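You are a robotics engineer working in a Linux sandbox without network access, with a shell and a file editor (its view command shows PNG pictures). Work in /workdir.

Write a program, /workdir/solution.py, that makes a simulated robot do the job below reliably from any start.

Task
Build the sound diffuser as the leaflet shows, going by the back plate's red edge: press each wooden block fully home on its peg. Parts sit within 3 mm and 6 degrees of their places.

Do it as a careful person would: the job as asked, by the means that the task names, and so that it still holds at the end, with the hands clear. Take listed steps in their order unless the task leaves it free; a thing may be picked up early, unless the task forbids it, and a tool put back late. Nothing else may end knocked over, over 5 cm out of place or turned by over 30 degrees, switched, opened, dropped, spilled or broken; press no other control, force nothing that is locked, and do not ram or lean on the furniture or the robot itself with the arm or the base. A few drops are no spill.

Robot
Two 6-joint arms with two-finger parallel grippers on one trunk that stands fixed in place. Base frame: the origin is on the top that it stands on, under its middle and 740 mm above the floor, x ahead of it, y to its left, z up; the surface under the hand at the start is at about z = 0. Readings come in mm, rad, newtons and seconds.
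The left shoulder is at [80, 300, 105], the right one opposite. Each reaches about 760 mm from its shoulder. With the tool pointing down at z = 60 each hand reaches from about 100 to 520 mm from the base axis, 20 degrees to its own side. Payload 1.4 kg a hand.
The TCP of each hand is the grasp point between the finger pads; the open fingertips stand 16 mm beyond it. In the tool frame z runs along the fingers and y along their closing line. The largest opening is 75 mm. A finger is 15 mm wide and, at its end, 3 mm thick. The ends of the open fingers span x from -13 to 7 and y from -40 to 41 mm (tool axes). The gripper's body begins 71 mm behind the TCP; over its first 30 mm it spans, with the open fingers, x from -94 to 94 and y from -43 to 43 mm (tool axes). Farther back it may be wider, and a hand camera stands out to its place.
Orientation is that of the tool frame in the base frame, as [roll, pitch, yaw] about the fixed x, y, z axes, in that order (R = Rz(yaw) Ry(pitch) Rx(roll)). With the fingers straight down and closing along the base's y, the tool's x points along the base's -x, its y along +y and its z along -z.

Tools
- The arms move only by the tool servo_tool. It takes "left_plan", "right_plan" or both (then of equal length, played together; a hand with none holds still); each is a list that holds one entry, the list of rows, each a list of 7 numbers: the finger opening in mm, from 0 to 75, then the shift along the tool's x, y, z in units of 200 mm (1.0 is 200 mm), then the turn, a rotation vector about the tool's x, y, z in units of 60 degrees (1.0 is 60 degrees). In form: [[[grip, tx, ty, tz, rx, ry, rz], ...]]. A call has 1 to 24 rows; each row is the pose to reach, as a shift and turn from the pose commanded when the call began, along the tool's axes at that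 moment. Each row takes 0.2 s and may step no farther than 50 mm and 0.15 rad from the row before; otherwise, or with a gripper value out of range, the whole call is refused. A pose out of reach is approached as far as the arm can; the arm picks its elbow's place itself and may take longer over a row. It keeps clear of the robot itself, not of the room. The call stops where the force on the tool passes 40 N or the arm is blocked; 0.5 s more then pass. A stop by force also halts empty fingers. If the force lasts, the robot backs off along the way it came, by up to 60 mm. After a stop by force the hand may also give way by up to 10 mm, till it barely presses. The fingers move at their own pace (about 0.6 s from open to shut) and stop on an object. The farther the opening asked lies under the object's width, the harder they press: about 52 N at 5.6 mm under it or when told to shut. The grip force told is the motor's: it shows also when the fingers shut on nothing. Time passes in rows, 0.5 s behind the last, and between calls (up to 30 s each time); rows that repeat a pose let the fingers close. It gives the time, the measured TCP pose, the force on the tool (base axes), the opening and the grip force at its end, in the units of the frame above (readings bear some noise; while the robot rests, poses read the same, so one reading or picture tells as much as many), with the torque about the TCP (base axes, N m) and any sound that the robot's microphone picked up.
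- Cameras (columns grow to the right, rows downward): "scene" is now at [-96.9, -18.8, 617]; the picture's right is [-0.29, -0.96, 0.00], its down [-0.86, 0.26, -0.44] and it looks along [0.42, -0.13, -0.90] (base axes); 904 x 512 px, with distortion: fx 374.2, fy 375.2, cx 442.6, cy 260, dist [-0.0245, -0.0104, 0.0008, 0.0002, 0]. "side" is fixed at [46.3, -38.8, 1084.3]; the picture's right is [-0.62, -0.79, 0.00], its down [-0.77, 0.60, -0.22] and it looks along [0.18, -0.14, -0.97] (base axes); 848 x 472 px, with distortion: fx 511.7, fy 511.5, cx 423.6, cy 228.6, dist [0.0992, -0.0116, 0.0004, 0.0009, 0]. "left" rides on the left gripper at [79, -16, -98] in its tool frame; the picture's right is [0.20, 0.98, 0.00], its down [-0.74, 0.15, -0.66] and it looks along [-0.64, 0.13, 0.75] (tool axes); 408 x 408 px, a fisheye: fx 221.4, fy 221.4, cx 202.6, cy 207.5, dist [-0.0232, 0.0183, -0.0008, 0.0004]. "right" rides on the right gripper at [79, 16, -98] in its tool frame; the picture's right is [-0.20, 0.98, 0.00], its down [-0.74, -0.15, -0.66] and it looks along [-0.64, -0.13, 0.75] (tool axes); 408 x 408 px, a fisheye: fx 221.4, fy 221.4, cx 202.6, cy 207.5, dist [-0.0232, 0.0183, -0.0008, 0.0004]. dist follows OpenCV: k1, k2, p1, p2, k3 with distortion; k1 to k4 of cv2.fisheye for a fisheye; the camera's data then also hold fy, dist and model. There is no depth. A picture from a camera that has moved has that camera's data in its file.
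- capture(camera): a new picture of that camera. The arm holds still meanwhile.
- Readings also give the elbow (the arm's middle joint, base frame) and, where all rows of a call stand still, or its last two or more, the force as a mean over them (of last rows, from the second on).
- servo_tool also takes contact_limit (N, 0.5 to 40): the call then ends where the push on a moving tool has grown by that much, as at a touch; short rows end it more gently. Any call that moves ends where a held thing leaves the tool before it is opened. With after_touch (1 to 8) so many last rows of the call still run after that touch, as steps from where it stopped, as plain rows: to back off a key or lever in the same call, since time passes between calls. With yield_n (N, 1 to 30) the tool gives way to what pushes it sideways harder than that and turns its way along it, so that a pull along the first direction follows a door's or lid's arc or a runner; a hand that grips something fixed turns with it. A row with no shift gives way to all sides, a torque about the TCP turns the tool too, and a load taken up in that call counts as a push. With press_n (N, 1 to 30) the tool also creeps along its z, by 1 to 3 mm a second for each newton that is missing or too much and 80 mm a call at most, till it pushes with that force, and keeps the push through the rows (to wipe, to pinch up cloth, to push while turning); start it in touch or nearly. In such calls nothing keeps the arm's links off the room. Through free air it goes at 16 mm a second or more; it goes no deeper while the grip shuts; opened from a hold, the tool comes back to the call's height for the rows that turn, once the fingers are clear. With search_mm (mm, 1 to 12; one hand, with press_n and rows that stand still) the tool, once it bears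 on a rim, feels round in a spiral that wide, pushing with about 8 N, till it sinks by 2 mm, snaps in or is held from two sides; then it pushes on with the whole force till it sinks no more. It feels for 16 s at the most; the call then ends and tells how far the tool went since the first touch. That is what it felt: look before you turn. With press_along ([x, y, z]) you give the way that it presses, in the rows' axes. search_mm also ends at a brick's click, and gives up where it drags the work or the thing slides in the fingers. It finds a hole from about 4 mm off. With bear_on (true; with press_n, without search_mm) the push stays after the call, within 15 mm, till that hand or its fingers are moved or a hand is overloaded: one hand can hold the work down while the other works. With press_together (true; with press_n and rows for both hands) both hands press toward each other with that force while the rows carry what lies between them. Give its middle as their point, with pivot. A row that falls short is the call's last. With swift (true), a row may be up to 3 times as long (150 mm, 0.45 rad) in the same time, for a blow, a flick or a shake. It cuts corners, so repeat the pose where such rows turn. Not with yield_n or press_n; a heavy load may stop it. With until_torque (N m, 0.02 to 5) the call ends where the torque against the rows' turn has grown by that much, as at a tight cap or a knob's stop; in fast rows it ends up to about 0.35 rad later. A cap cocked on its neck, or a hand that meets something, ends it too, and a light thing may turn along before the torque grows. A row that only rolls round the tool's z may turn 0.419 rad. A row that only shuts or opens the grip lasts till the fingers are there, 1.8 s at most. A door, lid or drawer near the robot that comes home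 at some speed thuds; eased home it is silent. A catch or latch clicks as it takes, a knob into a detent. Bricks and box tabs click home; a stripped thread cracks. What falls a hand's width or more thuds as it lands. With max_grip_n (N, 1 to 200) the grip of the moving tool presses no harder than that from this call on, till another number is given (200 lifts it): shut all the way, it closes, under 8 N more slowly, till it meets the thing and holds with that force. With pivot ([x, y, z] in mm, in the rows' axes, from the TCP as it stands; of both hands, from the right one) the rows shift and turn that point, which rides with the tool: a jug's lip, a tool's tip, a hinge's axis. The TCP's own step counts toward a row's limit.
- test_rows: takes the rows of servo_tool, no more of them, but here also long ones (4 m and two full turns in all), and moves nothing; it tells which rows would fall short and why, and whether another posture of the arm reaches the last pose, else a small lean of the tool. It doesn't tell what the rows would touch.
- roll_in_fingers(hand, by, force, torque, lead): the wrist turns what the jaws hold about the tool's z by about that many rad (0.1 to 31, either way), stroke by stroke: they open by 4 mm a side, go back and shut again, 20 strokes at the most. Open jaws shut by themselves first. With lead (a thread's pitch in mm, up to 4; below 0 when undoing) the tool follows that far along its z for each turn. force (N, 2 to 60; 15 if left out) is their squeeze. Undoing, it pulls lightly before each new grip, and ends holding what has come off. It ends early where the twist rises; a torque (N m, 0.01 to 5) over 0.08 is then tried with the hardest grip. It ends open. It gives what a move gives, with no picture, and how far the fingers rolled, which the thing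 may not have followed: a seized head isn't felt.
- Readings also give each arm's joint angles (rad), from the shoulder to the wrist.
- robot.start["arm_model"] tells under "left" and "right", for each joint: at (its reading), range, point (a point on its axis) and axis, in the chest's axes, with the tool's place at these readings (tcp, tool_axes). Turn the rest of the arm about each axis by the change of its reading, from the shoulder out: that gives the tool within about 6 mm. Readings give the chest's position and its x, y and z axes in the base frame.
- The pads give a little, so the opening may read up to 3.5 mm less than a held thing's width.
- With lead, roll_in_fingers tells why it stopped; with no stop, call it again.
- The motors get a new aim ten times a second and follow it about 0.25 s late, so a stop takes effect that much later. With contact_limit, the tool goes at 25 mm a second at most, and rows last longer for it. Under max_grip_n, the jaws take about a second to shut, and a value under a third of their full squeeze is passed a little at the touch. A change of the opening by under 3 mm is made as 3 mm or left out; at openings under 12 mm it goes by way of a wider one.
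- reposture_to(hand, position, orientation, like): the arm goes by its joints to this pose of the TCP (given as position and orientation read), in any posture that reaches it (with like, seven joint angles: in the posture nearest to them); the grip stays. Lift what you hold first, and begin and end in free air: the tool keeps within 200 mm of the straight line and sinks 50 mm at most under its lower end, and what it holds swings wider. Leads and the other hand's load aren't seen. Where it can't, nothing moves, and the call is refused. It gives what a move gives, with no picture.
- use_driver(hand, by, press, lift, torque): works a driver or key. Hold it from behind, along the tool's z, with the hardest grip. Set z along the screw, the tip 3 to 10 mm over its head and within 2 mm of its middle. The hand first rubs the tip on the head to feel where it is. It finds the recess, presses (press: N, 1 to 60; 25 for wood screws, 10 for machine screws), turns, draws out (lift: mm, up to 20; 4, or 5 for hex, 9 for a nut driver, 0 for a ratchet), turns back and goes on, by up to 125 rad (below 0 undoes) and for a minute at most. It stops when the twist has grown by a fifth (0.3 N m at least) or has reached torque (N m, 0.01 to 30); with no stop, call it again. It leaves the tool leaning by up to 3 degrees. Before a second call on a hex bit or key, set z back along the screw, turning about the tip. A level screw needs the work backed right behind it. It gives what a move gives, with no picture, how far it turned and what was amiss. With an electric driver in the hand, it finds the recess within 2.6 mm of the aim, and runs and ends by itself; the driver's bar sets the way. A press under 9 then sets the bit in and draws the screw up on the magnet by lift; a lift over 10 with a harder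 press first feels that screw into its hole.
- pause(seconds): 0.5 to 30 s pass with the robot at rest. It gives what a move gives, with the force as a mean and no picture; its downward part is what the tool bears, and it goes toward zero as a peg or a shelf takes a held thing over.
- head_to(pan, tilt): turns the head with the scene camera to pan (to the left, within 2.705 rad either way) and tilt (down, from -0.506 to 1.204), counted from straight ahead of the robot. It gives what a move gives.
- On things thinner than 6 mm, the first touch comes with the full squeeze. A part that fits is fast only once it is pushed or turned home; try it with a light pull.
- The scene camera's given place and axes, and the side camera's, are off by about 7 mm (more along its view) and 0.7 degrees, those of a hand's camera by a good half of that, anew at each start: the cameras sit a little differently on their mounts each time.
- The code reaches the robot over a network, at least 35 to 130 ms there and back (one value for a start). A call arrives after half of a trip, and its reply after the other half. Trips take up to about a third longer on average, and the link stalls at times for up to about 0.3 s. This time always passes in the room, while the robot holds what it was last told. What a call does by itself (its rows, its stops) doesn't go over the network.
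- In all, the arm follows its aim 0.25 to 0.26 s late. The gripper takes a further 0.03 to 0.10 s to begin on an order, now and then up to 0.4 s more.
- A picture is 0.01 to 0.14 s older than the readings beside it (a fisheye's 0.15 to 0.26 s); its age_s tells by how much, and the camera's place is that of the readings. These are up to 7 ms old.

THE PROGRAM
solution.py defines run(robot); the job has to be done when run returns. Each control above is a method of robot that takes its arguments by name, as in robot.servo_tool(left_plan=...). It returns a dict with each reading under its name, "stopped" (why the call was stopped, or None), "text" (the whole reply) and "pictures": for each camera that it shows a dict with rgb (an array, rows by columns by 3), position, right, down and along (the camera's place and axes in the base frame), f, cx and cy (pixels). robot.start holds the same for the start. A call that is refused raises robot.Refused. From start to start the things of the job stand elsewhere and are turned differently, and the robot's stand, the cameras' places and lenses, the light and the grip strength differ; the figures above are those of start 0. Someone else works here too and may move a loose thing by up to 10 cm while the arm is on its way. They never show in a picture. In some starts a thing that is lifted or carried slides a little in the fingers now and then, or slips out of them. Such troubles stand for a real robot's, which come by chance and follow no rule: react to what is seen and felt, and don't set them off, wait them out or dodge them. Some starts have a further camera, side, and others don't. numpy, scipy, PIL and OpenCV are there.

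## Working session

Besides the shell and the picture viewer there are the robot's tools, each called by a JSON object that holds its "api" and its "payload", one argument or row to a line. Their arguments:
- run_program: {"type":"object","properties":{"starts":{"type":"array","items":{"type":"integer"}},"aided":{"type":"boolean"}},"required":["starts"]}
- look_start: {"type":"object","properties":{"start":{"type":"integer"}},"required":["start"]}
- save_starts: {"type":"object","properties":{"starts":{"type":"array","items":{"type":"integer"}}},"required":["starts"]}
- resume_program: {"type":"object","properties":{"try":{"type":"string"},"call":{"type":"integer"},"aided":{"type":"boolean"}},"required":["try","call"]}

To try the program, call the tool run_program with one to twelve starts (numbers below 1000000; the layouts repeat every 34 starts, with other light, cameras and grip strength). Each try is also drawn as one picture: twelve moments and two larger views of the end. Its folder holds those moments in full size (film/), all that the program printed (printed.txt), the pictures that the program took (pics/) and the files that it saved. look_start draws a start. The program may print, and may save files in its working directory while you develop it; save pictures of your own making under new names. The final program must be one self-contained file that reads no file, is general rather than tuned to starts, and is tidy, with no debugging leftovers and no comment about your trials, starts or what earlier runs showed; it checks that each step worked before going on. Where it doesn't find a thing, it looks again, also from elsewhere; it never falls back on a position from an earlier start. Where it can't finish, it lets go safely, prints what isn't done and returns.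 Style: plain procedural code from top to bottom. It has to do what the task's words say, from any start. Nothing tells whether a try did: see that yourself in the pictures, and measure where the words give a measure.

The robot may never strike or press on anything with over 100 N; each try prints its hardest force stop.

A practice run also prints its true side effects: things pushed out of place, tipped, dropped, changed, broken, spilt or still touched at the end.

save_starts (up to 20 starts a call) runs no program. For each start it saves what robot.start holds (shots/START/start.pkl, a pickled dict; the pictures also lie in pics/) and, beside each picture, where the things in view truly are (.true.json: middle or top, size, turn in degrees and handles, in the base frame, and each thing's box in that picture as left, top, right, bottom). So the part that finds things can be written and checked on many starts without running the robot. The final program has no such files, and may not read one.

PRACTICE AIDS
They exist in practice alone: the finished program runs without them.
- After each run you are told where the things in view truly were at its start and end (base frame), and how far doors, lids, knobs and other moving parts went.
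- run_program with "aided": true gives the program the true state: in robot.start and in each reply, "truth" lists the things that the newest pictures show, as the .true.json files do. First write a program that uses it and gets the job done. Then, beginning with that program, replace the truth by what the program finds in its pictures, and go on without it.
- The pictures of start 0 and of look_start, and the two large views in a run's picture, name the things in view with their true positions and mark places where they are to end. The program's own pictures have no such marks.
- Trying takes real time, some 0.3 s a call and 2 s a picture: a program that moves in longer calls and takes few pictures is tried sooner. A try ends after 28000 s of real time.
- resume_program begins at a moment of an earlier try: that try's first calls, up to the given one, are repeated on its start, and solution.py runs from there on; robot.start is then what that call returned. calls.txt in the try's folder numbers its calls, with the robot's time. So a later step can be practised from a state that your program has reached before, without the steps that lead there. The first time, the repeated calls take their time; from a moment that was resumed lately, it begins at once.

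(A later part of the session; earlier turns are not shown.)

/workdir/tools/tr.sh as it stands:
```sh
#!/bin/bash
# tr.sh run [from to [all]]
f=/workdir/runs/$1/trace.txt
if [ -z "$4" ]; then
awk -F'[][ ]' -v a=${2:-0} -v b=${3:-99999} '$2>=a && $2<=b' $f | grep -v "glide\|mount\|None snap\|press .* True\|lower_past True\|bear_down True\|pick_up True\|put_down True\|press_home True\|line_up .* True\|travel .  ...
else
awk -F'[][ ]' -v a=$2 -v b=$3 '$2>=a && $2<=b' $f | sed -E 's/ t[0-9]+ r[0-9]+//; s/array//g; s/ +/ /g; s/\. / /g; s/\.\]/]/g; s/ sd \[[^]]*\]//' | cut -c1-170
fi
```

```bash
cd /workdir && for r in 013_start1 013_start11 013_start25 013_start5 013_start15; do grep -B5 RETRY runs/$r/trace.txt | awk -v r=$r '/line_up/{l=$0} /glide/{g2=g; g=$0} /RETRY/{print r, l " || " g2}' | sed -E 's/ t[0-9]+ r[0-9]+//g; s/ +/ /g; s/\. / /g; s/\.\]/]/g; s/ push \[[^]]*\]//; s/013_start//' | cut -c1-170; done; tools/tr.sh 013_start25 68 103 all | cut -c1-130
```

```text
1 [47] line_up 15 True [-0.5 -0.6 1.7 0 -0 -0.1] || [48] glide True off [ 1.5 1.9 12.8 0.6 -1.1 0.3] F [ 2 2 10]
1 [568] line_up 15 True [ 1.8 -0.7 1 -0.3 -0.3 -0 ] || [569] glide True off [ 0.9 -0.1 11.6 0.6 -1 0.1] F [-3 1 10]
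1 [640] line_up 15 True [-0.8 -0.5 1 -0.3 0.3 0 ] || [641] glide True off [ 1.5 -0.4 7.2 0.1 -0.3 0 ] F [-1 4 9]
1 [655] line_up 15 True [ 1.7 -0.7 1.5 -0.4 -0.5 -0.1] || [656] glide True off [-0.8 0.5 8.5 0.6 -0.7 0.3] F [2 2 7]
1 [663] line_up 15 True [ 0.4 0.2 -1.2 0.3 -0.4 -0 ] || [664] glide True off [-1.4 -0.8 8.1 0.6 -0.7 -0.1] F [1 1 7]
1 [772] line_up 15 True [16.3 -0.1 1.4 0 -3.2 -0.6] || [773] glide True off [-13.6 -0.9 7.5 0.8 1.7 0.5] F [-2 3 10]
1 [876] line_up 15 True [-0.3 -0.2 -0.2 -0.2 -0.1 0 ] || [877] glide True off [-1.7 -1.1 9.3 1.5 -0.7 0.3] F [-3 -1 9]
11 [185] line_up 15 True [ 0.3 0.7 0.8 1.1 -0.3 0.1] || [186] glide True off [-0.3 0.9 10.6 0.9 -0.7 -0.2] F [3 2 6]
11 [270] line_up 15 True [ 1.2 -0.1 1.5 -0.6 -0.2 -0 ] || [271] glide True off [-0.7 0.4 7.8 0.5 -0.2 0.2] F [-0 -1 8]
11 [278] line_up 15 True [ 0.1 -0.1 -2.2 0.2 -0.2 0.1] || [279] glide True off [ 0.4 2 10.5 0.9 -0.6 0.1] F [ 1 0 12]
11 [343] line_up 15 True [-0.4 -0 -0.1 0.1 0.1 0.4] || [344] glide True off [ 1.3 1.8 9.5 0.1 -0.9 0.5] F [0 0 7]
11 [647] line_up 15 True [ 0.2 -1.2 1.8 0 -0.5 -0 ] || [648] glide True off [-0.7 0.9 10.4 0.9 -1.1 -0 ] F [ 3 -1 5]
11 [655] line_up 15 True [ 0.2 -0.4 0.9 0.1 -0.3 -0.1] || [656] glide True off [-1 0 8.3 0.4 -0.5 -0.2] F [4 1 5]
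11 [661] line_up 15 True [ 0.2 -0.6 -1.6 -0 -0.1 -0.4] || [662] glide True off [ 1.1 0.2 11 0.8 -0.9 -0.4] F [3 0 6]
11 [733] line_up 15 True [-0.8 -0.3 1.7 -0.4 0.3 0.2] || [734] glide True off [ 0.9 -0.7 9.9 -0.3 -1 -0.2] F [-1 -3 10]
11 [748] line_up 15 True [-0.8 0 0.1 -0.4 -0.3 0 ] || [749] glide True off [-0.7 1.2 11.3 -0.7 -0.9 -0.2] F [ 0 -4 6]
11 [936] line_up 15 True [-0.3 -0.6 1.8 -0 -0.3 -0.1] || [937] glide True off [ 0.6 -0.2 9.9 0.9 -0.6 -0.1] F [4 1 6]
25 [81] line_up 15 True [ 0.2 -0.1 -0 0 -0 -0.1] || [82] glide True off [-0.9 1.1 9.7 0.1 -0 0.1] F [-1 -1 10]
25 [85] line_up 15 True [ 0.8 -0.9 -1.9 -0.4 -0.2 -0.2] || [86] glide True off [-2.1 0.5 8.2 -0.1 0.4 0.2] F [ 0 0 12]
25 [89] line_up 15 True [-0.7 0.3 -2.4 0.1 0.3 0 ] || [90] glide True off [ 1.6 0.3 11.1 -0.4 -0.4 0.6] F [ 0 0 14]
25 [101] line_up 15 True [-0.5 0.9 -2.1 0.4 0.4 0.1] || [102] glide True off [ 2.1 0.7 11.1 -0.2 -0.4 0.7] F [-1 1 15]
25 [323] line_up 15 True [ 1 0.3 0.6 0.5 -0.4 -0.1] || [324] glide True off [ 0.7 -0.1 8.6 0.4 -1 0.2] F [1 2 5]
25 [361] line_up 15 True [ 0.9 -0.2 0.5 -0.1 -0.4 -0 ] || [362] glide True off [-0.4 -0.1 7.4 0.1 -0.6 0.1] F [ 3 -0 5]
25 [526] line_up 15 True [-0.3 0.3 -0.9 0.4 0.4 0.1] || [527] glide True off [-0.5 1 9 0.1 -0.6 0.1] F [-1 1 9]
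25 [534] line_up 15 True [-1 0.6 -2.4 0.3 -0.1 0.2] || [535] glide True off [ 1.7 1.9 11.5 0.5 -1.6 0.3] F [1 2 6]
25 [572] line_up 15 True [ 0.5 -0.5 -0 0.1 -0.3 -0 ] || [573] glide True off [-1.3 -0.8 8.5 1 -0.9 -0 ] F [2 3 6]
25 [739] line_up 15 True [ 0.7 -0.7 -0.8 0.8 1.1 -0.4] || [740] glide True off [-0.4 -0.5 9.8 0.8 -0.9 0.5] F [-3 1 9]
5 [490] line_up 15 True [ 1.6 0.3 0.9 -0.3 -0.4 0.1] || [491] glide True off [-0.7 1 8.4 0 -0.6 0.6] F [0 1 9]
5 [537] line_up 15 True [-0.2 1 0.5 0.2 -0.1 0 ] || [538] glide True off [ 0.8 -1.4 9.7 0.9 -0.8 -0.1] F [1 3 7]
15 [101] line_up 15 True [ 0.7 -0.9 -0 -0.1 -0.1 -0.2] || [102] glide True off [ 0.8 0.7 7.9 0.4 -0.2 -0.3] F [ 1 -1 10]
15 [105] line_up 15 True [ 0.3 0.5 1.2 0.1 -0.4 0.1] || [106] glide True off [ 0.4 0.7 7.6 0 -0 0.2] F [ 0 -4 11]
[68] look r miss [ 0 0.3 -0.6 -0.2 -0.1 0.1] sup 0.81/1 
[69] glide True off [ 0.6 -0.1 0.7 0.1 -0.1 0.1] push [-0.3 1.1 0.7 -0.8 0.6 0.4] F [-1 -1 1]
[71] glide True off [ 0.9 -1.3 -6.7 -0.7 0.7 0.1] push [-0.1 -0 -0.8 1.3 0.5 0.5] F [-2 -2 -3]
[72] mount [-0] [-0.9 -7.6 0.4 0.3 -0.2 0.3]
[72] pick_up True
[73] travel r True [ 275 -140 105] off [ 0.7 0.2 0.7 -0.1 0 -0.3]
[75] look r miss [ 0.2 1 0.4 0.2 -0.1 0 ] sup 0.81/1 held [ 3 0.3 13.5] 0.89
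[76] glide True off [-0.1 -2 -3.6 -0.3 0.4 -0.2] push [-0.2 0.6 0.7 -0.8 0.5 -0.3] F [-0 2 2]
[77] look r miss [ 0.1 -0.2 0.1 0.2 -0.1 0 ] sup 0.80/1 held [ 4.2 0.2 13.1] 0.84
[79] look r miss [ 0.1 0 0.2 -0 -0 -0.1] sup 0.80/1 held [ 4.2 0.2 13.1] 0.82
[81] look r miss [ 0.1 0 0 0 0 -0 ] sup 0.81/1 held [ 4.1 0.2 13.2] 0.86
[81] line_up 15 True [ 0.2 -0.1 -0 0 -0 -0.1]
[82] glide True off [-0.9 1.1 9.7 0.1 -0 0.1] push [ 0.3 1.4 2.3 -2.8 0.6 0.3] F [-1 -1 10]
[83] glide True off [ 0.8 -0.2 -2.2 0.1 0.2 0.1] push [ 0.5 -1.3 -1.1 1.7 0.4 0.5] F [ 0 -1 -2]
[83] RETRY
[84] glide True off [-0.5 1.1 2.4 0.5 -0.1 0 ] push [ 0.5 -0.9 0.9 -1 -0.9 0.4] F [4 2 1]
[85] look r miss [-0.4 -0.2 -0.2 -0.1 0.1 0 ] sup 0.81/1 held [ 4.2 0.2 13.3] 0.85
[85] line_up 15 True [ 0.8 -0.9 -1.9 -0.4 -0.2 -0.2]
[86] glide True off [-2.1 0.5 8.2 -0.1 0.4 0.2] push [ 0.3 1.5 2.3 -3 -1 0.4] F [ 0 0 12]
[87] glide True off [ 0.2 -1.7 -0.6 -0.4 0.3 -0.4] push [ 0.4 -1.4 -0.6 0.9 -0.8 0.3] F [ 0 1 -3]
[87] RETRY
[88] glide True off [ 0.1 -0.3 1.9 0 -0.4 0.2] push [ 0.4 -1 0.8 -0.9 -0.7 -0.3] F [4 1 1]
[89] look r miss [ 0.7 0.1 -0.2 0 -0 -0.1] sup 0.79/1 held [ 4.2 0.2 13.1] 0.84
[89] line_up 15 True [-0.7 0.3 -2.4 0.1 0.3 0 ]
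[90] glide True off [ 1.6 0.3 11.1 -0.4 -0.4 0.6] push [ 0.3 1.7 2.8 -3 0.9 0.2] F [ 0 0 14]
[91] glide True off [ 0.6 -0.1 -2.3 0.1 0.2 -0.1] push [ 0.4 -1.2 -1.1 1.7 0.7 0.3] F [ 0 -1 -3]
[91] RETRY
[92] glide True off [-0.9 0.8 1.4 0.2 -0 0.1] push [ 0.3 -1 0.9 -1.1 0.6 0.3] F [4 1 0]
[93] look r miss [-0.4 -0.1 -0 -0.1 0.1 0 ] sup 0.80/1 held [ 4.3 0.2 13.2] 0.84
[95] look r miss [ 0.2 -0 0 0 -0.1 -0 ] sup 0.79/1 held [ 4.1 0.2 13.2] 0.85
[97] look r miss [-0.4 -0.1 0.4 0 0.2 -0 ] sup 0.80/1 held [ 4.2 0.2 13.3] 0.85
[99] look r miss [-0.4 -0.1 0.3 -0 0.1 0 ] sup 0.80/1 held [ 4.3 0.1 13.1] 0.85
[101] look r miss [ 0.6 -0.2 -0.4 -0 -0.1 0 ] sup 0.79/1 held [ 4.2 0.2 13 ] 0.83
[101] line_up 15 True [-0.5 0.9 -2.1 0.4 0.4 0.1]
[102] glide True off [ 2.1 0.7 11.1 -0.2 -0.4 0.7] push [-0.4 1.8 2.8 -3.2 0.7 0.2] F [-1 1 15]
[103] glide True off [-0.2 -0.1 -2.6 0.1 0.4 0.1] push [-0.3 -1.3 -1.1 1.7 0.5 0.3] F [ 0 1 -2]
[103] RETRY
[103] lower_past False
[103] avoid False
[103] press_home False
```

```bash
cd /workdir; wc -l src/*.py; cat src/10_head.py src/20_kin.py src/25_room.py
```

```text
  141 src/10_head.py
   73 src/20_kin.py
  135 src/25_room.py
  313 src/30_see.py
  236 src/40_arm.py
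  170 src/45_find.py
  201 src/50_look.py
   57 src/55_survey.py
  178 src/60_plan.py
  337 src/70_work.py
 1841 total
"""Build the sound diffuser: press fifteen wooden blocks onto the pegs of the back plate.

Units are mm and rad. Poses are 4x4 matrices in the base frame. A block's own z runs from its
socket to its top. All things are modelled as boxes, whose edges are fitted to the pictures.
"""
import functools

import cv2
import numpy as np
from scipy.spatial.transform import Rotation

# ---------------------------------------------------------------- the kit

# The leaflet's steps in their order, and its view from above (red edge at the bottom).
STEPS = ("beige", "orange", "teal", "brown")
DESIGN = (("beige", "teal", "brown", "teal"),
          ("brown", None, "orange", "beige"),
          ("teal", "beige", "brown", "orange"),
          ("orange", "brown", "beige", "teal"))
LENGTH = {"beige": 25.0, "orange": 50.0, "teal": 75.0, "brown": 100.0}
SIDE = 41.6
PITCH = 45.0
CELLS = [(r, c) for r in range(4) for c in range(4) if DESIGN[r][c]]
PEG_XY = {(r, c): np.array([1.5 - r, 1.5 - c]) * PITCH for r, c in CELLS}
PEG_HALF, PLATE_HALF, STRIP = 7.7, 98.7, 8.0
BOARD_HALF = (135.0, 370.0)
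BOARD_TOP, PLATE_TOP, PEG_TOP = 12.0, 30.9, 41.0
LEAFLET_SIZE, LEAFLET_LEAN = (420.0, 297.0), 0.468

# Colours as seen beside the grey board: mean and spread of redness, yellowness and lightness.
MATERIALS = {
    "beige": ((0.057, 0.41, 0.10), (0.030, 0.065, 0.50)),
    "orange": ((0.410, 0.67, -0.45), (0.065, 0.140, 0.50)),
    "teal": ((-0.680, -0.03, -0.45), (0.150, 0.080, 0.55)),
    "brown": ((0.318, 0.28, -0.70), (0.048, 0.090, 0.50)),
    "red": ((0.950, 0.04, -0.45), (0.140, 0.080, 0.45)),
    "board": ((0.000, 0.00, 0.00), (0.030, 0.060, 0.45)),
    "plate": ((0.050, -0.01, -0.85), (0.040, 0.070, 0.40)),
    "table": ((0.193, 0.43, -0.25), (0.026, 0.060, 0.45)),
}
MATERIAL_INDEX = {name: i for i, name in enumerate(MATERIALS)}

EX, EY, EZ = np.eye(3)
DEG = np.pi / 180


# ---------------------------------------------------------------- geometry

def rot(vector):
    return cv2.Rodrigues(np.asarray(vector, float))[0]


def rotvec(matrix):
    return Rotation.from_matrix(matrix).as_rotvec()


def frame(rotation, position):
    pose = np.eye(4)
    pose[:3, :3] = rotation
    pose[:3, 3] = position
    return pose


def shift(vector):
    return frame(np.eye(3), vector)


def inv(pose):
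    return frame(pose[:3, :3].T, -pose[:3, :3].T @ pose[:3, 3])


def apply(pose, points):
    return points @ pose[:3, :3].T + pose[:3, 3]


def apply_each(poses, points):
    return points @ poses[:, :3, :3].transpose(0, 2, 1) + poses[:, None, :3, 3]


def nudge(pose, step):
    """Shift a pose and turn it about its own origin, both along the base axes."""
    return frame(rot(step[3:]) @ pose[:3, :3], pose[:3, 3] + step[:3])


def offset(to, origin):
    """The step that nudges one pose onto another."""
    return np.r_[to[:3, 3] - origin[:3, 3], rotvec(to[:3, :3] @ origin[:3, :3].T)]


def distance(pose, other):
    return np.linalg.norm(pose[..., :3, 3] - other[..., :3, 3], axis=-1)


def spread(shifts, degrees, axes=np.eye(3)):
    """Covariance of a pose from its standard deviations along the given axes."""
    both = np.kron(np.eye(2), axes)
    return both @ np.diag(np.r_[np.ones(3) * shifts, np.ones(3) * degrees * DEG] ** 2) @ both.T


def make_box(kind, pose, half, cov=None):
    return {"kind": kind, "pose": pose, "half": np.array(half, float), "cov": cov}


def make_block(kind, pose, cov=None):
    return make_box(kind, pose, (SIDE / 2, SIDE / 2, LENGTH[kind] / 2 - 0.15), cov)


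def span_box(kind, origin, low, high):
    low, high = np.array(low, float), np.array(high, float)
    return make_box(kind, origin @ shift((low + high) / 2), (high - low) / 2)


def corners(box):
    signs = np.array([(x, y, z) for x in (-1, 1) for y in (-1, 1) for z in (-1, 1)])
    return apply(box["pose"], signs * box["half"])


def stack(boxes):
    return np.array([b["pose"] for b in boxes]), np.array([b["half"] for b in boxes])


def ray_entry(eye, points, boxes):
    """Where the ray from the eye to each point enters each box, as a fraction of the way."""
    poses, halves = stack(boxes)
    origin = np.einsum("nij,ni->jn", poses[:, :3, :3], eye - poses[:, :3, 3])
    near, far = 0.0, np.inf
    for axis in range(3):
        way = (points - eye) @ poses[:, :3, axis].T + 1e-9
        middle, reach = -origin[axis] / way, (halves[:, axis] + 0.2) / np.abs(way)
        near, far = np.maximum(near, middle - reach), np.minimum(far, middle + reach)
    return np.where(near < far, near, np.inf)


def box_distance(points, box):
    """Signed distance of points from a box."""
    excess = np.abs((points - box["pose"][:3, 3]) @ box["pose"][:3, :3]) - box["half"]
    x, y, z = excess[..., 0], excess[..., 1], excess[..., 2]
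    outside = np.sqrt(np.maximum(x, 0) ** 2 + np.maximum(y, 0) ** 2 + np.maximum(z, 0) ** 2)
    return outside + np.minimum(np.maximum(np.maximum(x, y), z), 0)


# ---------------------------------------------------------------- the arms

HANDS = ("right", "left")
ARM_BASE = {"left": np.array([60.0, 300.0, 0.0]), "right": np.array([60.0, -300.0, 0.0])}
SHOULDER_OUT, SHOULDER_UP = 20.0, 105.1
UPPER_ARM, FOREARM, FOREARM_BEND, WRIST_LINK = 264.0, 252.25, 0.2402, 74.1
WRIST_IN_TOOL = np.array([-44.2, 0.0, -166.3])
JOINT_RANGE = np.array([[-2.3, 2.3], [-1.536, 2.059], [0.035, 3.054],
                        [-1.536, 1.536], [-1.536, 1.536], [-2.059, 2.059]])


def arm_chain(hand, joints):
    """Tool pose, and shoulder, elbow, pitch joint, wrist centre and wrist motor, for rows of joint angles."""
    q = np.asarray(joints, float)[..., None]
    out = np.cos(q[..., 0, :]) * EX + np.sin(q[..., 0, :]) * EY
    across = np.cos(q[..., 0, :]) * EY - np.sin(q[..., 0, :]) * EX
    bend = q[..., 1, :] + q[..., 2, :]
    upper, fore, link = (np.sin(a) * out + np.cos(a) * EZ
                         for a in (q[..., 1, :], bend - FOREARM_BEND, bend + q[..., 3, :]))
    shoulder = ARM_BASE[hand] + SHOULDER_OUT * out + SHOULDER_UP * EZ
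    elbow = shoulder + UPPER_ARM * upper
    pitch = elbow + FOREARM * fore
    wrist = pitch + WRIST_LINK * link
    cos, sin = np.cos(q[..., 4, :]), np.sin(q[..., 4, :])
    x, y, z = np.cross(across, link), cos * across - sin * link, cos * link + sin * across
    cos, sin = np.cos(q[..., 5, :]), np.sin(q[..., 5, :])
    tool = np.zeros(q.shape[:-2] + (4, 4))
    tool[..., 3, 3] = 1
    tool[..., :3, :3] = np.stack([cos * x + sin * y, cos * y - sin * x, z], -1)
    tool[..., :3, 3] = wrist - tool[..., :3, :3] @ WRIST_IN_TOOL
    return tool, (shoulder, elbow, pitch, wrist, wrist - 44 * x)


def fk(hand, joints):
    return arm_chain(hand, joints)[0]


def ik(hand, tool):
    """Joint angles for tool poses; a pose out of reach gets an elbow angle out of range."""
    x, y, z = (tool[..., :3, i] for i in range(3))
    wrist = tool[..., :3, 3] + tool[..., :3, :3] @ WRIST_IN_TOOL - ARM_BASE[hand]
    swing = np.arctan2(wrist[..., 1], wrist[..., 0])
    cos, sin = np.cos(swing), np.sin(swing)
    link = np.arctan2(z[..., 0] * cos + z[..., 1] * sin, z[..., 2]) % (2 * np.pi)
    yaw = np.arcsin(np.clip(z[..., 1] * cos - z[..., 0] * sin, -1, 1))
    level = np.stack([np.cos(link) * cos, np.cos(link) * sin, -np.sin(link)], -1)
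    roll = np.arctan2(-(y * level).sum(-1), (x * level).sum(-1))
    out = np.hypot(wrist[..., 0], wrist[..., 1]) - WRIST_LINK * np.sin(link) - SHOULDER_OUT
    up = wrist[..., 2] - WRIST_LINK * np.cos(link) - SHOULDER_UP
    stretch = (out ** 2 + up ** 2 - UPPER_ARM ** 2 - FOREARM ** 2) / (2 * UPPER_ARM * FOREARM)
    fold = np.arccos(np.clip(stretch, -1, 1))
    lean = np.arctan2(out, up) - np.arctan2(FOREARM * np.sin(fold), UPPER_ARM + FOREARM * np.cos(fold))
    elbow = np.where(np.abs(stretch) < 1, fold + FOREARM_BEND, -9.0)
    return np.stack([swing, lean, elbow, link - lean - elbow, yaw, roll], -1)


def joint_room(joints):
    """How far the joints are from the nearest end of their ranges."""
    return np.minimum(joints - JOINT_RANGE[:, 0], JOINT_RANGE[:, 1] - joints).min(-1)


def jacobian(hand, joints, local=np.eye(4)):
    """Step of a frame that rides on the tool per unit of each joint angle."""
    poses = fk(hand, joints + np.vstack([np.zeros(6), np.eye(6) * 1e-4])) @ local
    turns = rotvec(poses[1:, :3, :3] @ poses[0, :3, :3].T)
    return np.hstack([poses[1:, :3, 3] - poses[0, :3, 3], turns]).T / 1e-4


def tool_axes(heading, lean):
    """Fingers down, leaning by an angle toward the heading, with the camera behind them."""
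    return rot(heading * EZ) @ rot(-lean * EY) @ np.diag([-1.0, 1.0, -1.0])


# ---------------------------------------------------------------- keeping clear of things

# Balls that fill the gripper, as x, y, z and radius in the tool frame; a finger's y counts from its pad.
FINGER_BALLS = np.array([(x, r - 0.5, z, r) for z, r, xs in (
    (14, 2.0, (-9, -2, 5)), (5, 3.5, (-11, -3, 4)), (-6, 4.5, (-17, -7, 3)), (-20, 7.0, (-23, -11, 1)),
    (-37, 10.0, (-31, -17, -2)), (-56, 13.0, (-39, -22, -5)), (-74, 14.0, (-44, -24, -5))) for x in xs])
BODY_BALLS = np.array([(x, y, -83, 19) for x in (-78, -55, -32, -8) for y in (-27, 0, 27)]
                      + [(x, y, -58, 9) for x in (-87, -66, -45) for y in (-36, -12, 12, 36)]
                      + [(-44, 0, -112, 34), (-44, 0, -140, 34), (-44, 0, -166, 38)])
POLE_TOP = np.array([-70.0, 0.0, 620.0])
CAMERA_BALLS = np.array([(79, 16, -98, 22), (52, 16, -104, 15), (24, 16, -104, 15)])


def hand_balls(hand, width, held=None):
    finger = FINGER_BALLS + (0, width / 2, 0, 0)
    camera = CAMERA_BALLS * (1, 1 if hand == "right" else -1, 1, 1)
    load = [] if held is None else [block_balls(held)]
    return np.vstack([finger, finger * (1, -1, 1, 1), BODY_BALLS, camera] + load)


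def segment_distance(points, start, end):
    way, reach = (end - start)[..., None, :], points - start[..., None, :]
    part = np.clip((reach * way).sum(-1) / (way * way).sum(-1), 0, 1)
    return np.linalg.norm(reach - part[..., None] * way, axis=-1)


def block_balls(block):
    reach = block["half"] - 5
    levels = np.linspace(-reach[2], reach[2], int(reach[2] / 15) + 2)
    points = [(x, y, z) for x in (-reach[0], reach[0]) for y in (-reach[1], reach[1]) for z in levels]
    return np.c_[apply(block["pose"], np.array(points)), np.full(len(points), 7.0)]


def ball_room(points, radii, boxes):
    """Least distance from the boxes and the table, for each row of balls."""
    room = (points[..., 2] - radii).min(-1)
    middle = points.mean(-2)
    size = (np.linalg.norm(points - middle[:, None], axis=-1) + radii).max(-1)
    lowest = room.copy()
    for box in boxes:
        top = box["pose"][2, 3] + np.abs(box["pose"][2, :3]) @ box["half"]
        near = np.nonzero((lowest < top + 30) & (box_distance(middle, box) < size + 30))[0]
        room[near] = np.minimum(room[near], (box_distance(points[near], box) - radii).min(-1))
    return room


def arm_points(hand, joints, balls):
    """For rows of joint angles, the hand's balls, points along the limbs, and shoulder and elbow."""
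    tool, (shoulder, elbow, pitch, wrist, motor) = arm_chain(hand, joints)
    limbs = ([shoulder + (elbow - shoulder) * t for t in (0.4, 0.7, 1)]
             + [elbow + (pitch - elbow) * t for t in (0.25, 0.5, 0.75, 1)] + [(pitch + wrist) / 2, motor])
    return apply_each(tool, balls[:, :3]), np.stack(limbs, 1), shoulder, elbow


def arm_room(arm, joints, width, boxes, held=None):
    """For rows of joint angles, the arm's least distance from the boxes and the table."""
    balls, moved = hand_balls(arm["hand"], width, held), base_shift(arm)[:3, 3]
    hand, limbs, _, _ = arm_points(arm["hand"], joints, balls)
    return np.minimum(ball_room(hand + moved, balls[:, 3], boxes), ball_room(limbs + moved, 42.0, boxes))


def own_room(arm, joints, width, held=None):
    """For rows of joint angles, about how far the arm is from where the robot stops it short of itself."""
    balls, foot = hand_balls(arm["hand"], width, held), ARM_BASE[arm["hand"]]
    hand, limbs, shoulder, elbow = arm_points(arm["hand"], joints - arm["errors"][:6], balls)
    girth = np.minimum(balls[:, 3], 10) + np.maximum(balls[:, 3] - 22, 0)
    parts = ((shoulder, elbow, 52), (foot, foot + SHOULDER_UP * EZ, 67), (0 * EZ, 100 * EZ, 55), (100 * EZ, POLE_TOP, 45))
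    return np.min([(segment_distance(hand, start, end) - girth).min(1) - gap for start, end, gap in parts]
                  + [segment_distance(limbs, 100 * EZ, POLE_TOP).min(1) - 85], 0)


def reach_room(arm, joints):
    """How far the joints are from their stops, and from a stretched elbow or a folded wrist."""
    read = joints - arm["errors"][:6]
    return np.min([joint_room(read), read[..., 2] - FOREARM_BEND - 0.3, 1.4 - np.abs(read[..., 4])], 0)


def arm_boxes(arm, joints):
    """Boxes round an arm: its foot, three for the hand, then its limbs."""
    tool, (shoulder, elbow, pitch, wrist, motor) = arm_chain(arm["hand"], joints)
    across = np.cross(elbow - shoulder, pitch - elbow)
    across /= np.linalg.norm(across)
    boxes = [span_box("robot", shift(ARM_BASE[arm["hand"]]), (-42, -42, 0), (42, 42, 130)),
             span_box("robot", tool, (-96, -55, -200), (10, 55, -50)),
             span_box("robot", tool, (-50, -55, -50), (8, 55, 16)),
             span_box("robot", tool, (10, -35, -120), (100, 35, -78))]
    for start, end, pieces in ((shoulder, elbow, 3), (elbow, pitch, 3), (pitch, wrist, 1), (wrist, motor, 1)):
        way = (end - start) / np.linalg.norm(end - start)
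        axes, half = np.c_[np.cross(across, way), across, way], np.linalg.norm(end - start) / pieces / 2 + 25
        for i in range(pieces):
            boxes.append(make_box("robot", frame(axes, start + (end - start) * (i + 0.5) / pieces), (42, 46, half)))
    return [dict(box, pose=base_shift(arm) @ box["pose"]) for box in boxes]


def fittings(plate):
    """The cleats that hold the back plate, and its hangers."""
    cleats = [span_box("brown", plate, np.r_[np.minimum(a, b), BOARD_TOP], np.r_[np.maximum(a, b), 22])
              for sign in ((1, 1), (1, -1), (-1, 1), (-1, -1))
              for a, b in np.array([((100, 70), (111, 111)), ((70, 100), (111, 111))]) * sign]
    return cleats + [span_box("beige", plate, (100, y - 12, BOARD_TOP), (123, y + 12, 24)) for y in (-61, 61)]


def board_box(plate):
    return span_box("board", plate, (-BOARD_HALF[0], -BOARD_HALF[1], 0), BOARD_HALF + (BOARD_TOP,))


def fixtures(job):
    """All that stands on the table but for the loose blocks, with the zone past the board's right end."""
    plate = job["plate"]
    return [board_box(plate), span_box("plate", plate, (-111, -111, 0), (123, 111, 24)),
            span_box("zone", plate, (-180, -700, 0), (200, -BOARD_HALF[1] - 22, 125)), job["leaflet"]
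            ] + built_boxes(job)


def obstacles(job, left_out=None):
    """What the arms have to keep clear of; until the blocks are found, that is all they might fill."""
    if not job["surveyed"]:
        return fixtures(job) + [span_box("zone", job["plate"], (-160, -400, 0), (160, 400, 115))]
    return fixtures(job) + [b for b in job["blocks"] if b is not left_out]


def built_boxes(job):
    """The back plate with its free pegs and the blocks that are home."""
    return (plate_boxes(job["plate"], [cell for cell in CELLS if cell not in job["done"]])
            + [make_block(DESIGN[r][c], seat_pose(job, (r, c))) for r, c in job["done"]])


def seat_pose(job, cell):
    return job["plate"] @ shift(np.r_[PEG_XY[cell], PLATE_TOP + LENGTH[DESIGN[cell[0]][cell[1]]] / 2])


def leaflet_box(x, y, yaw):
    """The leaflet, from the middle of its lower edge."""
    face = frame(rot(yaw * EZ) @ rot(LEAFLET_LEAN * EY), (x, y, 0))
    return span_box("leaflet", face, (-5, -LEAFLET_SIZE[0] / 2, 0), (100, LEAFLET_SIZE[0] / 2, LEAFLET_SIZE[1]))
```

```bash
cd /workdir; cat src/40_arm.py
```

```text
# ---------------------------------------------------------------- moving an arm

# An arm's errors: joint offsets, sag, wind-up under the motors' push, camera mount, base shift.
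ERROR_MEAN = np.r_[np.zeros(12), np.full(6, 0.25), np.zeros(8)]
ERROR_SIGMA = np.r_[np.full(6, 2.0 * DEG), np.array([0.01, 1, 1, 1.5, 1.5, 1]) * DEG, np.full(6, 0.2),
                    np.full(3, 2.5), np.full(3, 0.4 * DEG), np.full(2, 11.0)]
ERROR_WANDER = np.array([0.2, 0.3, 0.3, 0.6, 0.6, 0.6]) * DEG
# How far a joint's aim has to lead it, forward and backward, and by how many rows the wrist lags the arm.
FRICTION = np.array([[0.33, 0.8, 0.72, 0.72, 0.62, 0.52], [0.38, 0.95, 1.2, 0.8, 0.66, 0.54]]) * DEG
LAG = np.array([0, 0, 0, 0.65, 0.65, 0.6])
PARKED = {"left": frame(tool_axes(20 * DEG, 25 * DEG), (310, 390, 200)),
          "right": frame(tool_axes(-85 * DEG, 25 * DEG), (83, -565, 200))}


def read_pose(reply, hand):
    return frame(Rotation.from_euler("xyz", reply[hand + "_orientation"]).as_matrix(), reply[hand + "_position"])


def make_arm(start, hand):
    read = read_pose(start, hand)
    return {"hand": hand, "aim": read, "read": read, "grip": 75.0, "width": start[hand + "_width"],
            "mount": inv(read) @ make_view(start["pictures"][hand])["pose"], "held": None, "white": None,
            "errors": ERROR_MEAN.copy(), "cov": np.diag(ERROR_SIGMA ** 2), "friction": FRICTION.copy(),
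            "parked": ik(hand, PARKED[hand]), "way": np.zeros(6), "aim_lost": False}


def take_readings(job, reply):
    for arm in job["arms"].values():
        read = read_pose(reply, arm["hand"])
        moved = np.abs(ik(arm["hand"], read) - ik(arm["hand"], arm["read"]))
        arm["cov"][:6, :6] += np.diag(ERROR_WANDER ** 2 * np.minimum(moved.sum() / 2 + moved * 5, 1))
        arm["read"], arm["width"] = read, reply[arm["hand"] + "_width"]
        arm["force"] = np.array(reply[arm["hand"] + "_contact_force"])
    job["snaps"] += "snap" in str(reply.get("heard"))
    return reply


def motor_push(arm):
    """How far the joints' aims lie beyond their readings."""
    return ik(arm["hand"], arm["aim"]) - ik(arm["hand"], arm["read"])


def joint_errors(arm, joints, push, errors):
    weight = jacobian(arm["hand"], joints, shift((-44, 0, -70)))[2] / (300, 300, 300, 150, 100, 100)
    return errors[:6] + errors[6:12] * weight - errors[12:18] * push


def true_joints(arm, errors=None):
    joints = ik(arm["hand"], arm["read"])
    push = np.clip(motor_push(arm), -3 * DEG, 3 * DEG)
    return joints + joint_errors(arm, joints, push, arm["errors"] if errors is None else errors)


def base_shift(arm):
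    return shift(np.r_[arm["errors"][24:], 0])


def true_tool(arm):
    return base_shift(arm) @ fk(arm["hand"], true_joints(arm))


def true_mount(arm):
    return nudge(arm["mount"], arm["errors"][18:24])


def joints_for(arm, tool):
    return ik(arm["hand"], inv(base_shift(arm)) @ tool)


def camera_guess(arm):
    """Where the hand's camera should be, and how that depends on the arm's errors."""
    def camera(errors):
        return (shift(np.r_[errors[24:], 0]) @ fk(arm["hand"], true_joints(arm, errors))
                @ nudge(arm["mount"], errors[18:24]))
    pose = camera(arm["errors"])
    steps = np.diag(ERROR_SIGMA * 0.01)
    return pose, np.array([offset(camera(arm["errors"] + s), pose) / s.sum() for s in steps]).T


def learn_errors(arm, slopes, miss, prior, posterior):
    """Update the arm's errors from a miss and its covariances before and after it was measured."""
    gain = arm["cov"] @ slopes.T @ np.linalg.inv(prior)
    mount = true_mount(arm)
    arm["errors"] = arm["errors"] + gain @ miss
    arm["cov"] = arm["cov"] - gain @ (prior - posterior) @ gain.T
    if arm["held"] is not None:
        arm["held"]["pose"] = true_mount(arm) @ inv(mount) @ arm["held"]["pose"]


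def in_range(arm, joints):
    """The tool's poses for joint angles that are kept within their ranges."""
    return fk(arm["hand"], np.clip(joints, JOINT_RANGE[:, 0], JOINT_RANGE[:, 1]))


def aims_along(arm, path):
    """The poses to command so that the joints follow a path in spite of errors, friction and lag."""
    here, push, aims = true_joints(arm), np.clip(motor_push(arm), -2 * DEG, 2 * DEG), []
    padded = np.vstack([here, path, path[-1]])
    arm["way"] = np.zeros(6)
    for joints, speed in zip(path, (padded[2:] - padded[:-2]) / 2):
        way = np.sign(joints - here) * (np.abs(joints - here) > 0.08 * DEG)
        needed = np.maximum(np.where(way > 0, *arm["friction"]), np.minimum(way * push, 1.6 * DEG))
        push, here = np.where(way != 0, way * needed, push), np.where(way != 0, joints, here)
        arm["way"] = np.where(way != 0, way, arm["way"])
        aims.append(here - joint_errors(arm, here, push, arm["errors"]) + push + LAG * speed)
    return in_range(arm, np.array(aims))


def between(start, end, stride, angle, eased=False):
    """Poses along the straight way between two poses, without the first."""
    step = offset(end, start)
    count = int(max(np.linalg.norm(step[:3]) / stride, np.linalg.norm(step[3:]) / angle)) + 1
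    parts = np.arange(1, count) / count
    if eased:
        parts = parts - 0.1 * np.sin(2 * np.pi * parts)
    return [nudge(start, step * part) for part in parts] + [end]


def as_rows(arm, poses):
    steps = [inv(arm["aim"]) @ pose for pose in poses]
    rows = [[float(arm["grip"])] + (s[:3, 3] / 200).tolist() + (rotvec(s[:3, :3]) / (60 * DEG)).tolist() for s in steps]
    return {arm["hand"] + "_plan": [rows]}


def test_aims(job, arm, aims):
    """What the robot says about going through some poses."""
    return job["robot"].test_rows(**as_rows(arm, aims[-24:]))["text"]


def play(job, arm, aims):
    """Send poses to the arm as rows. Tells whether they ran without a stop."""
    poses = [arm["aim"]]
    for aim in aims:
        poses += between(poses[-1], aim, 48, 0.145)
    for first in range(1, len(poses), 24):
        reply = take_readings(job, job["robot"].servo_tool(**as_rows(arm, poses[first:first + 24])))
        arm["aim"] = poses[first:first + 24][-1]
        if reply["stopped"]:
            arm["aim"], arm["aim_lost"] = arm["read"], True
            return False
        if "out of reach" in reply["text"]:
            arm["aim_lost"] = True
            retake_aim(job, arm)
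    return True


def follow(job, arm, path, rest):
    """Move the joints along a path and wait for some rows. Tells whether the arm went unhindered."""
    if len(path) > 18:
        return follow(job, arm, path[:len(path) // 2], 1) and follow(job, arm, path[len(path) // 2:], rest)
    before = ik(arm["hand"], arm["read"])
    if not play(job, arm, aims_along(arm, list(path) + [path[-1]] * rest)):
        return False
    needed = arm["way"] * motor_push(arm)
    slid = (np.abs(ik(arm["hand"], arm["read"]) - before) > 0.1 * DEG) & (needed > 0) & (needed < 1.8 * DEG)
    if rest > 1:
        arm["friction"] += 0.35 * (needed - arm["friction"]) * slid * (arm["way"] == [[1], [-1]])
    return True


def glide(job, arm, tool, stride=15.0, rest=2):
    """Move the tool in a straight line."""
    path = joints_for(arm, np.array(between(true_tool(arm), tool, stride, 0.07, True)))
    return joint_room(path).min() > -0.15 and follow(job, arm, path, rest)


def set_grip(job, arm, width):
    arm["grip"] = width
    return play(job, arm, [arm["aim"]])


def retake_aim(job, arm):
    """Give the motors their aim anew where it is no longer what the rows have added up to."""
    if arm["aim_lost"] or np.abs(motor_push(arm)).max() > 2.5 * DEG:
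        pose = arm["read"]
        try:
            take_readings(job, job["robot"].reposture_to(
                hand=arm["hand"], position=pose[:3, 3].tolist(),
                orientation=Rotation.from_matrix(pose[:3, :3]).as_euler("xyz").tolist()))
            arm["aim"], arm["aim_lost"] = pose, False
        except job["robot"].Refused:
            arm["aim_lost"] = True


def other_arm(job, arm):
    return job["arms"][HANDS[1 - HANDS.index(arm["hand"])]]


def find_route(job, arm, goal, boxes):
    """Rows of joint angles from here to the goal that keep clear of the boxes; None if there are none."""
    start = true_joints(arm)
    blend = np.array([np.interp(np.linspace(0, 1, 41), (0, 0.25, 0.75, 1), k) for k in np.eye(4)]).T
    knots = start + np.outer((0, 0.25, 0.75, 1), goal - start)
    limits = JOINT_RANGE + arm["errors"][:6, None] + (0.06, -0.06)
    opening, ramp = max(arm["width"], arm["grip"]), 2 * np.arange(41)
    for width, count in ((0, 1), (1, 50), (0.6, 40), (0.35, 30), (1.3, 90), (0.7, 60), (0.35, 60)):
        tries = np.tile(knots, (count, 1, 1))
        noise = job["random"].standard_normal((count - 1, 3, 6)) * (0.15, 0.2, 0.2, 0.25, 0.2, 0.2)
        tries[1:, 1:3] += width * (noise[:, :1] + 0.7 * noise[:, 1:] - (0, 0.12, 0.1, 0.1, 0, 0)
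                                   + job["random"].normal(0, 0.12, (count - 1, 2, 1)) * (goal - start))
        tries[:, 1:3] = np.clip(tries[:, 1:3], limits[:, 0], limits[:, 1])
        paths = (blend @ tries).reshape(-1, 6)
        spare = np.min([arm_room(arm, paths, opening, boxes, arm["held"]), own_room(arm, paths, opening, arm["held"]) + 12,
                        400 * reach_room(arm, paths) + 10], 0).reshape(count, -1)
        wanted = np.minimum(np.minimum(spare[0, 0], spare[0, -1]), 22) - 2
        lack = np.maximum(np.minimum(np.minimum(spare[0, 0] + ramp, spare[0, -1] + ramp[::-1]), 28) - spare, 0)
        length = np.linalg.norm(np.diff(tries, axis=1), axis=2).sum(1)
        best = (length + 0.3 * lack.max(1) + lack.mean(1)).argmin()
        knots = tries[best]
        if lack[best].max() < 6 and spare[best].min() > wanted and width < 1:
            break
    if spare[best].min() < min(wanted, 8):
        return None
    path = [start]
    for a, b in zip(knots, knots[1:]):
        tools = fk(arm["hand"], np.linspace(a, b, 9))
        steps = np.array([offset(q, p) for p, q in zip(tools, tools[1:])]).reshape(-1, 2, 3)
        count = int(8 * (np.linalg.norm(steps, axis=2) / (40, 0.12)).max()) + 1
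        path += list(np.linspace(a, b, count + 1)[1:])
    return path[1:]


def travel(job, arm, tool, rest=3):
    """Take the tool through free air to a pose. Tells whether it got there."""
    retake_aim(job, arm)
    idle = other_arm(job, arm)
    path = find_route(job, arm, joints_for(arm, tool), obstacles(job) + arm_boxes(idle, true_joints(idle)))
    return path is not None and follow(job, arm, path, rest) and distance(true_tool(arm), tool) < 30


def is_parked(arm):
    return np.linalg.norm(arm["read"][:3, 3] - PARKED[arm["hand"]][:3, 3]) < 60


def park(job, arm):
    return is_parked(arm) or travel(job, arm, base_shift(arm) @ PARKED[arm["hand"]], 1)
```

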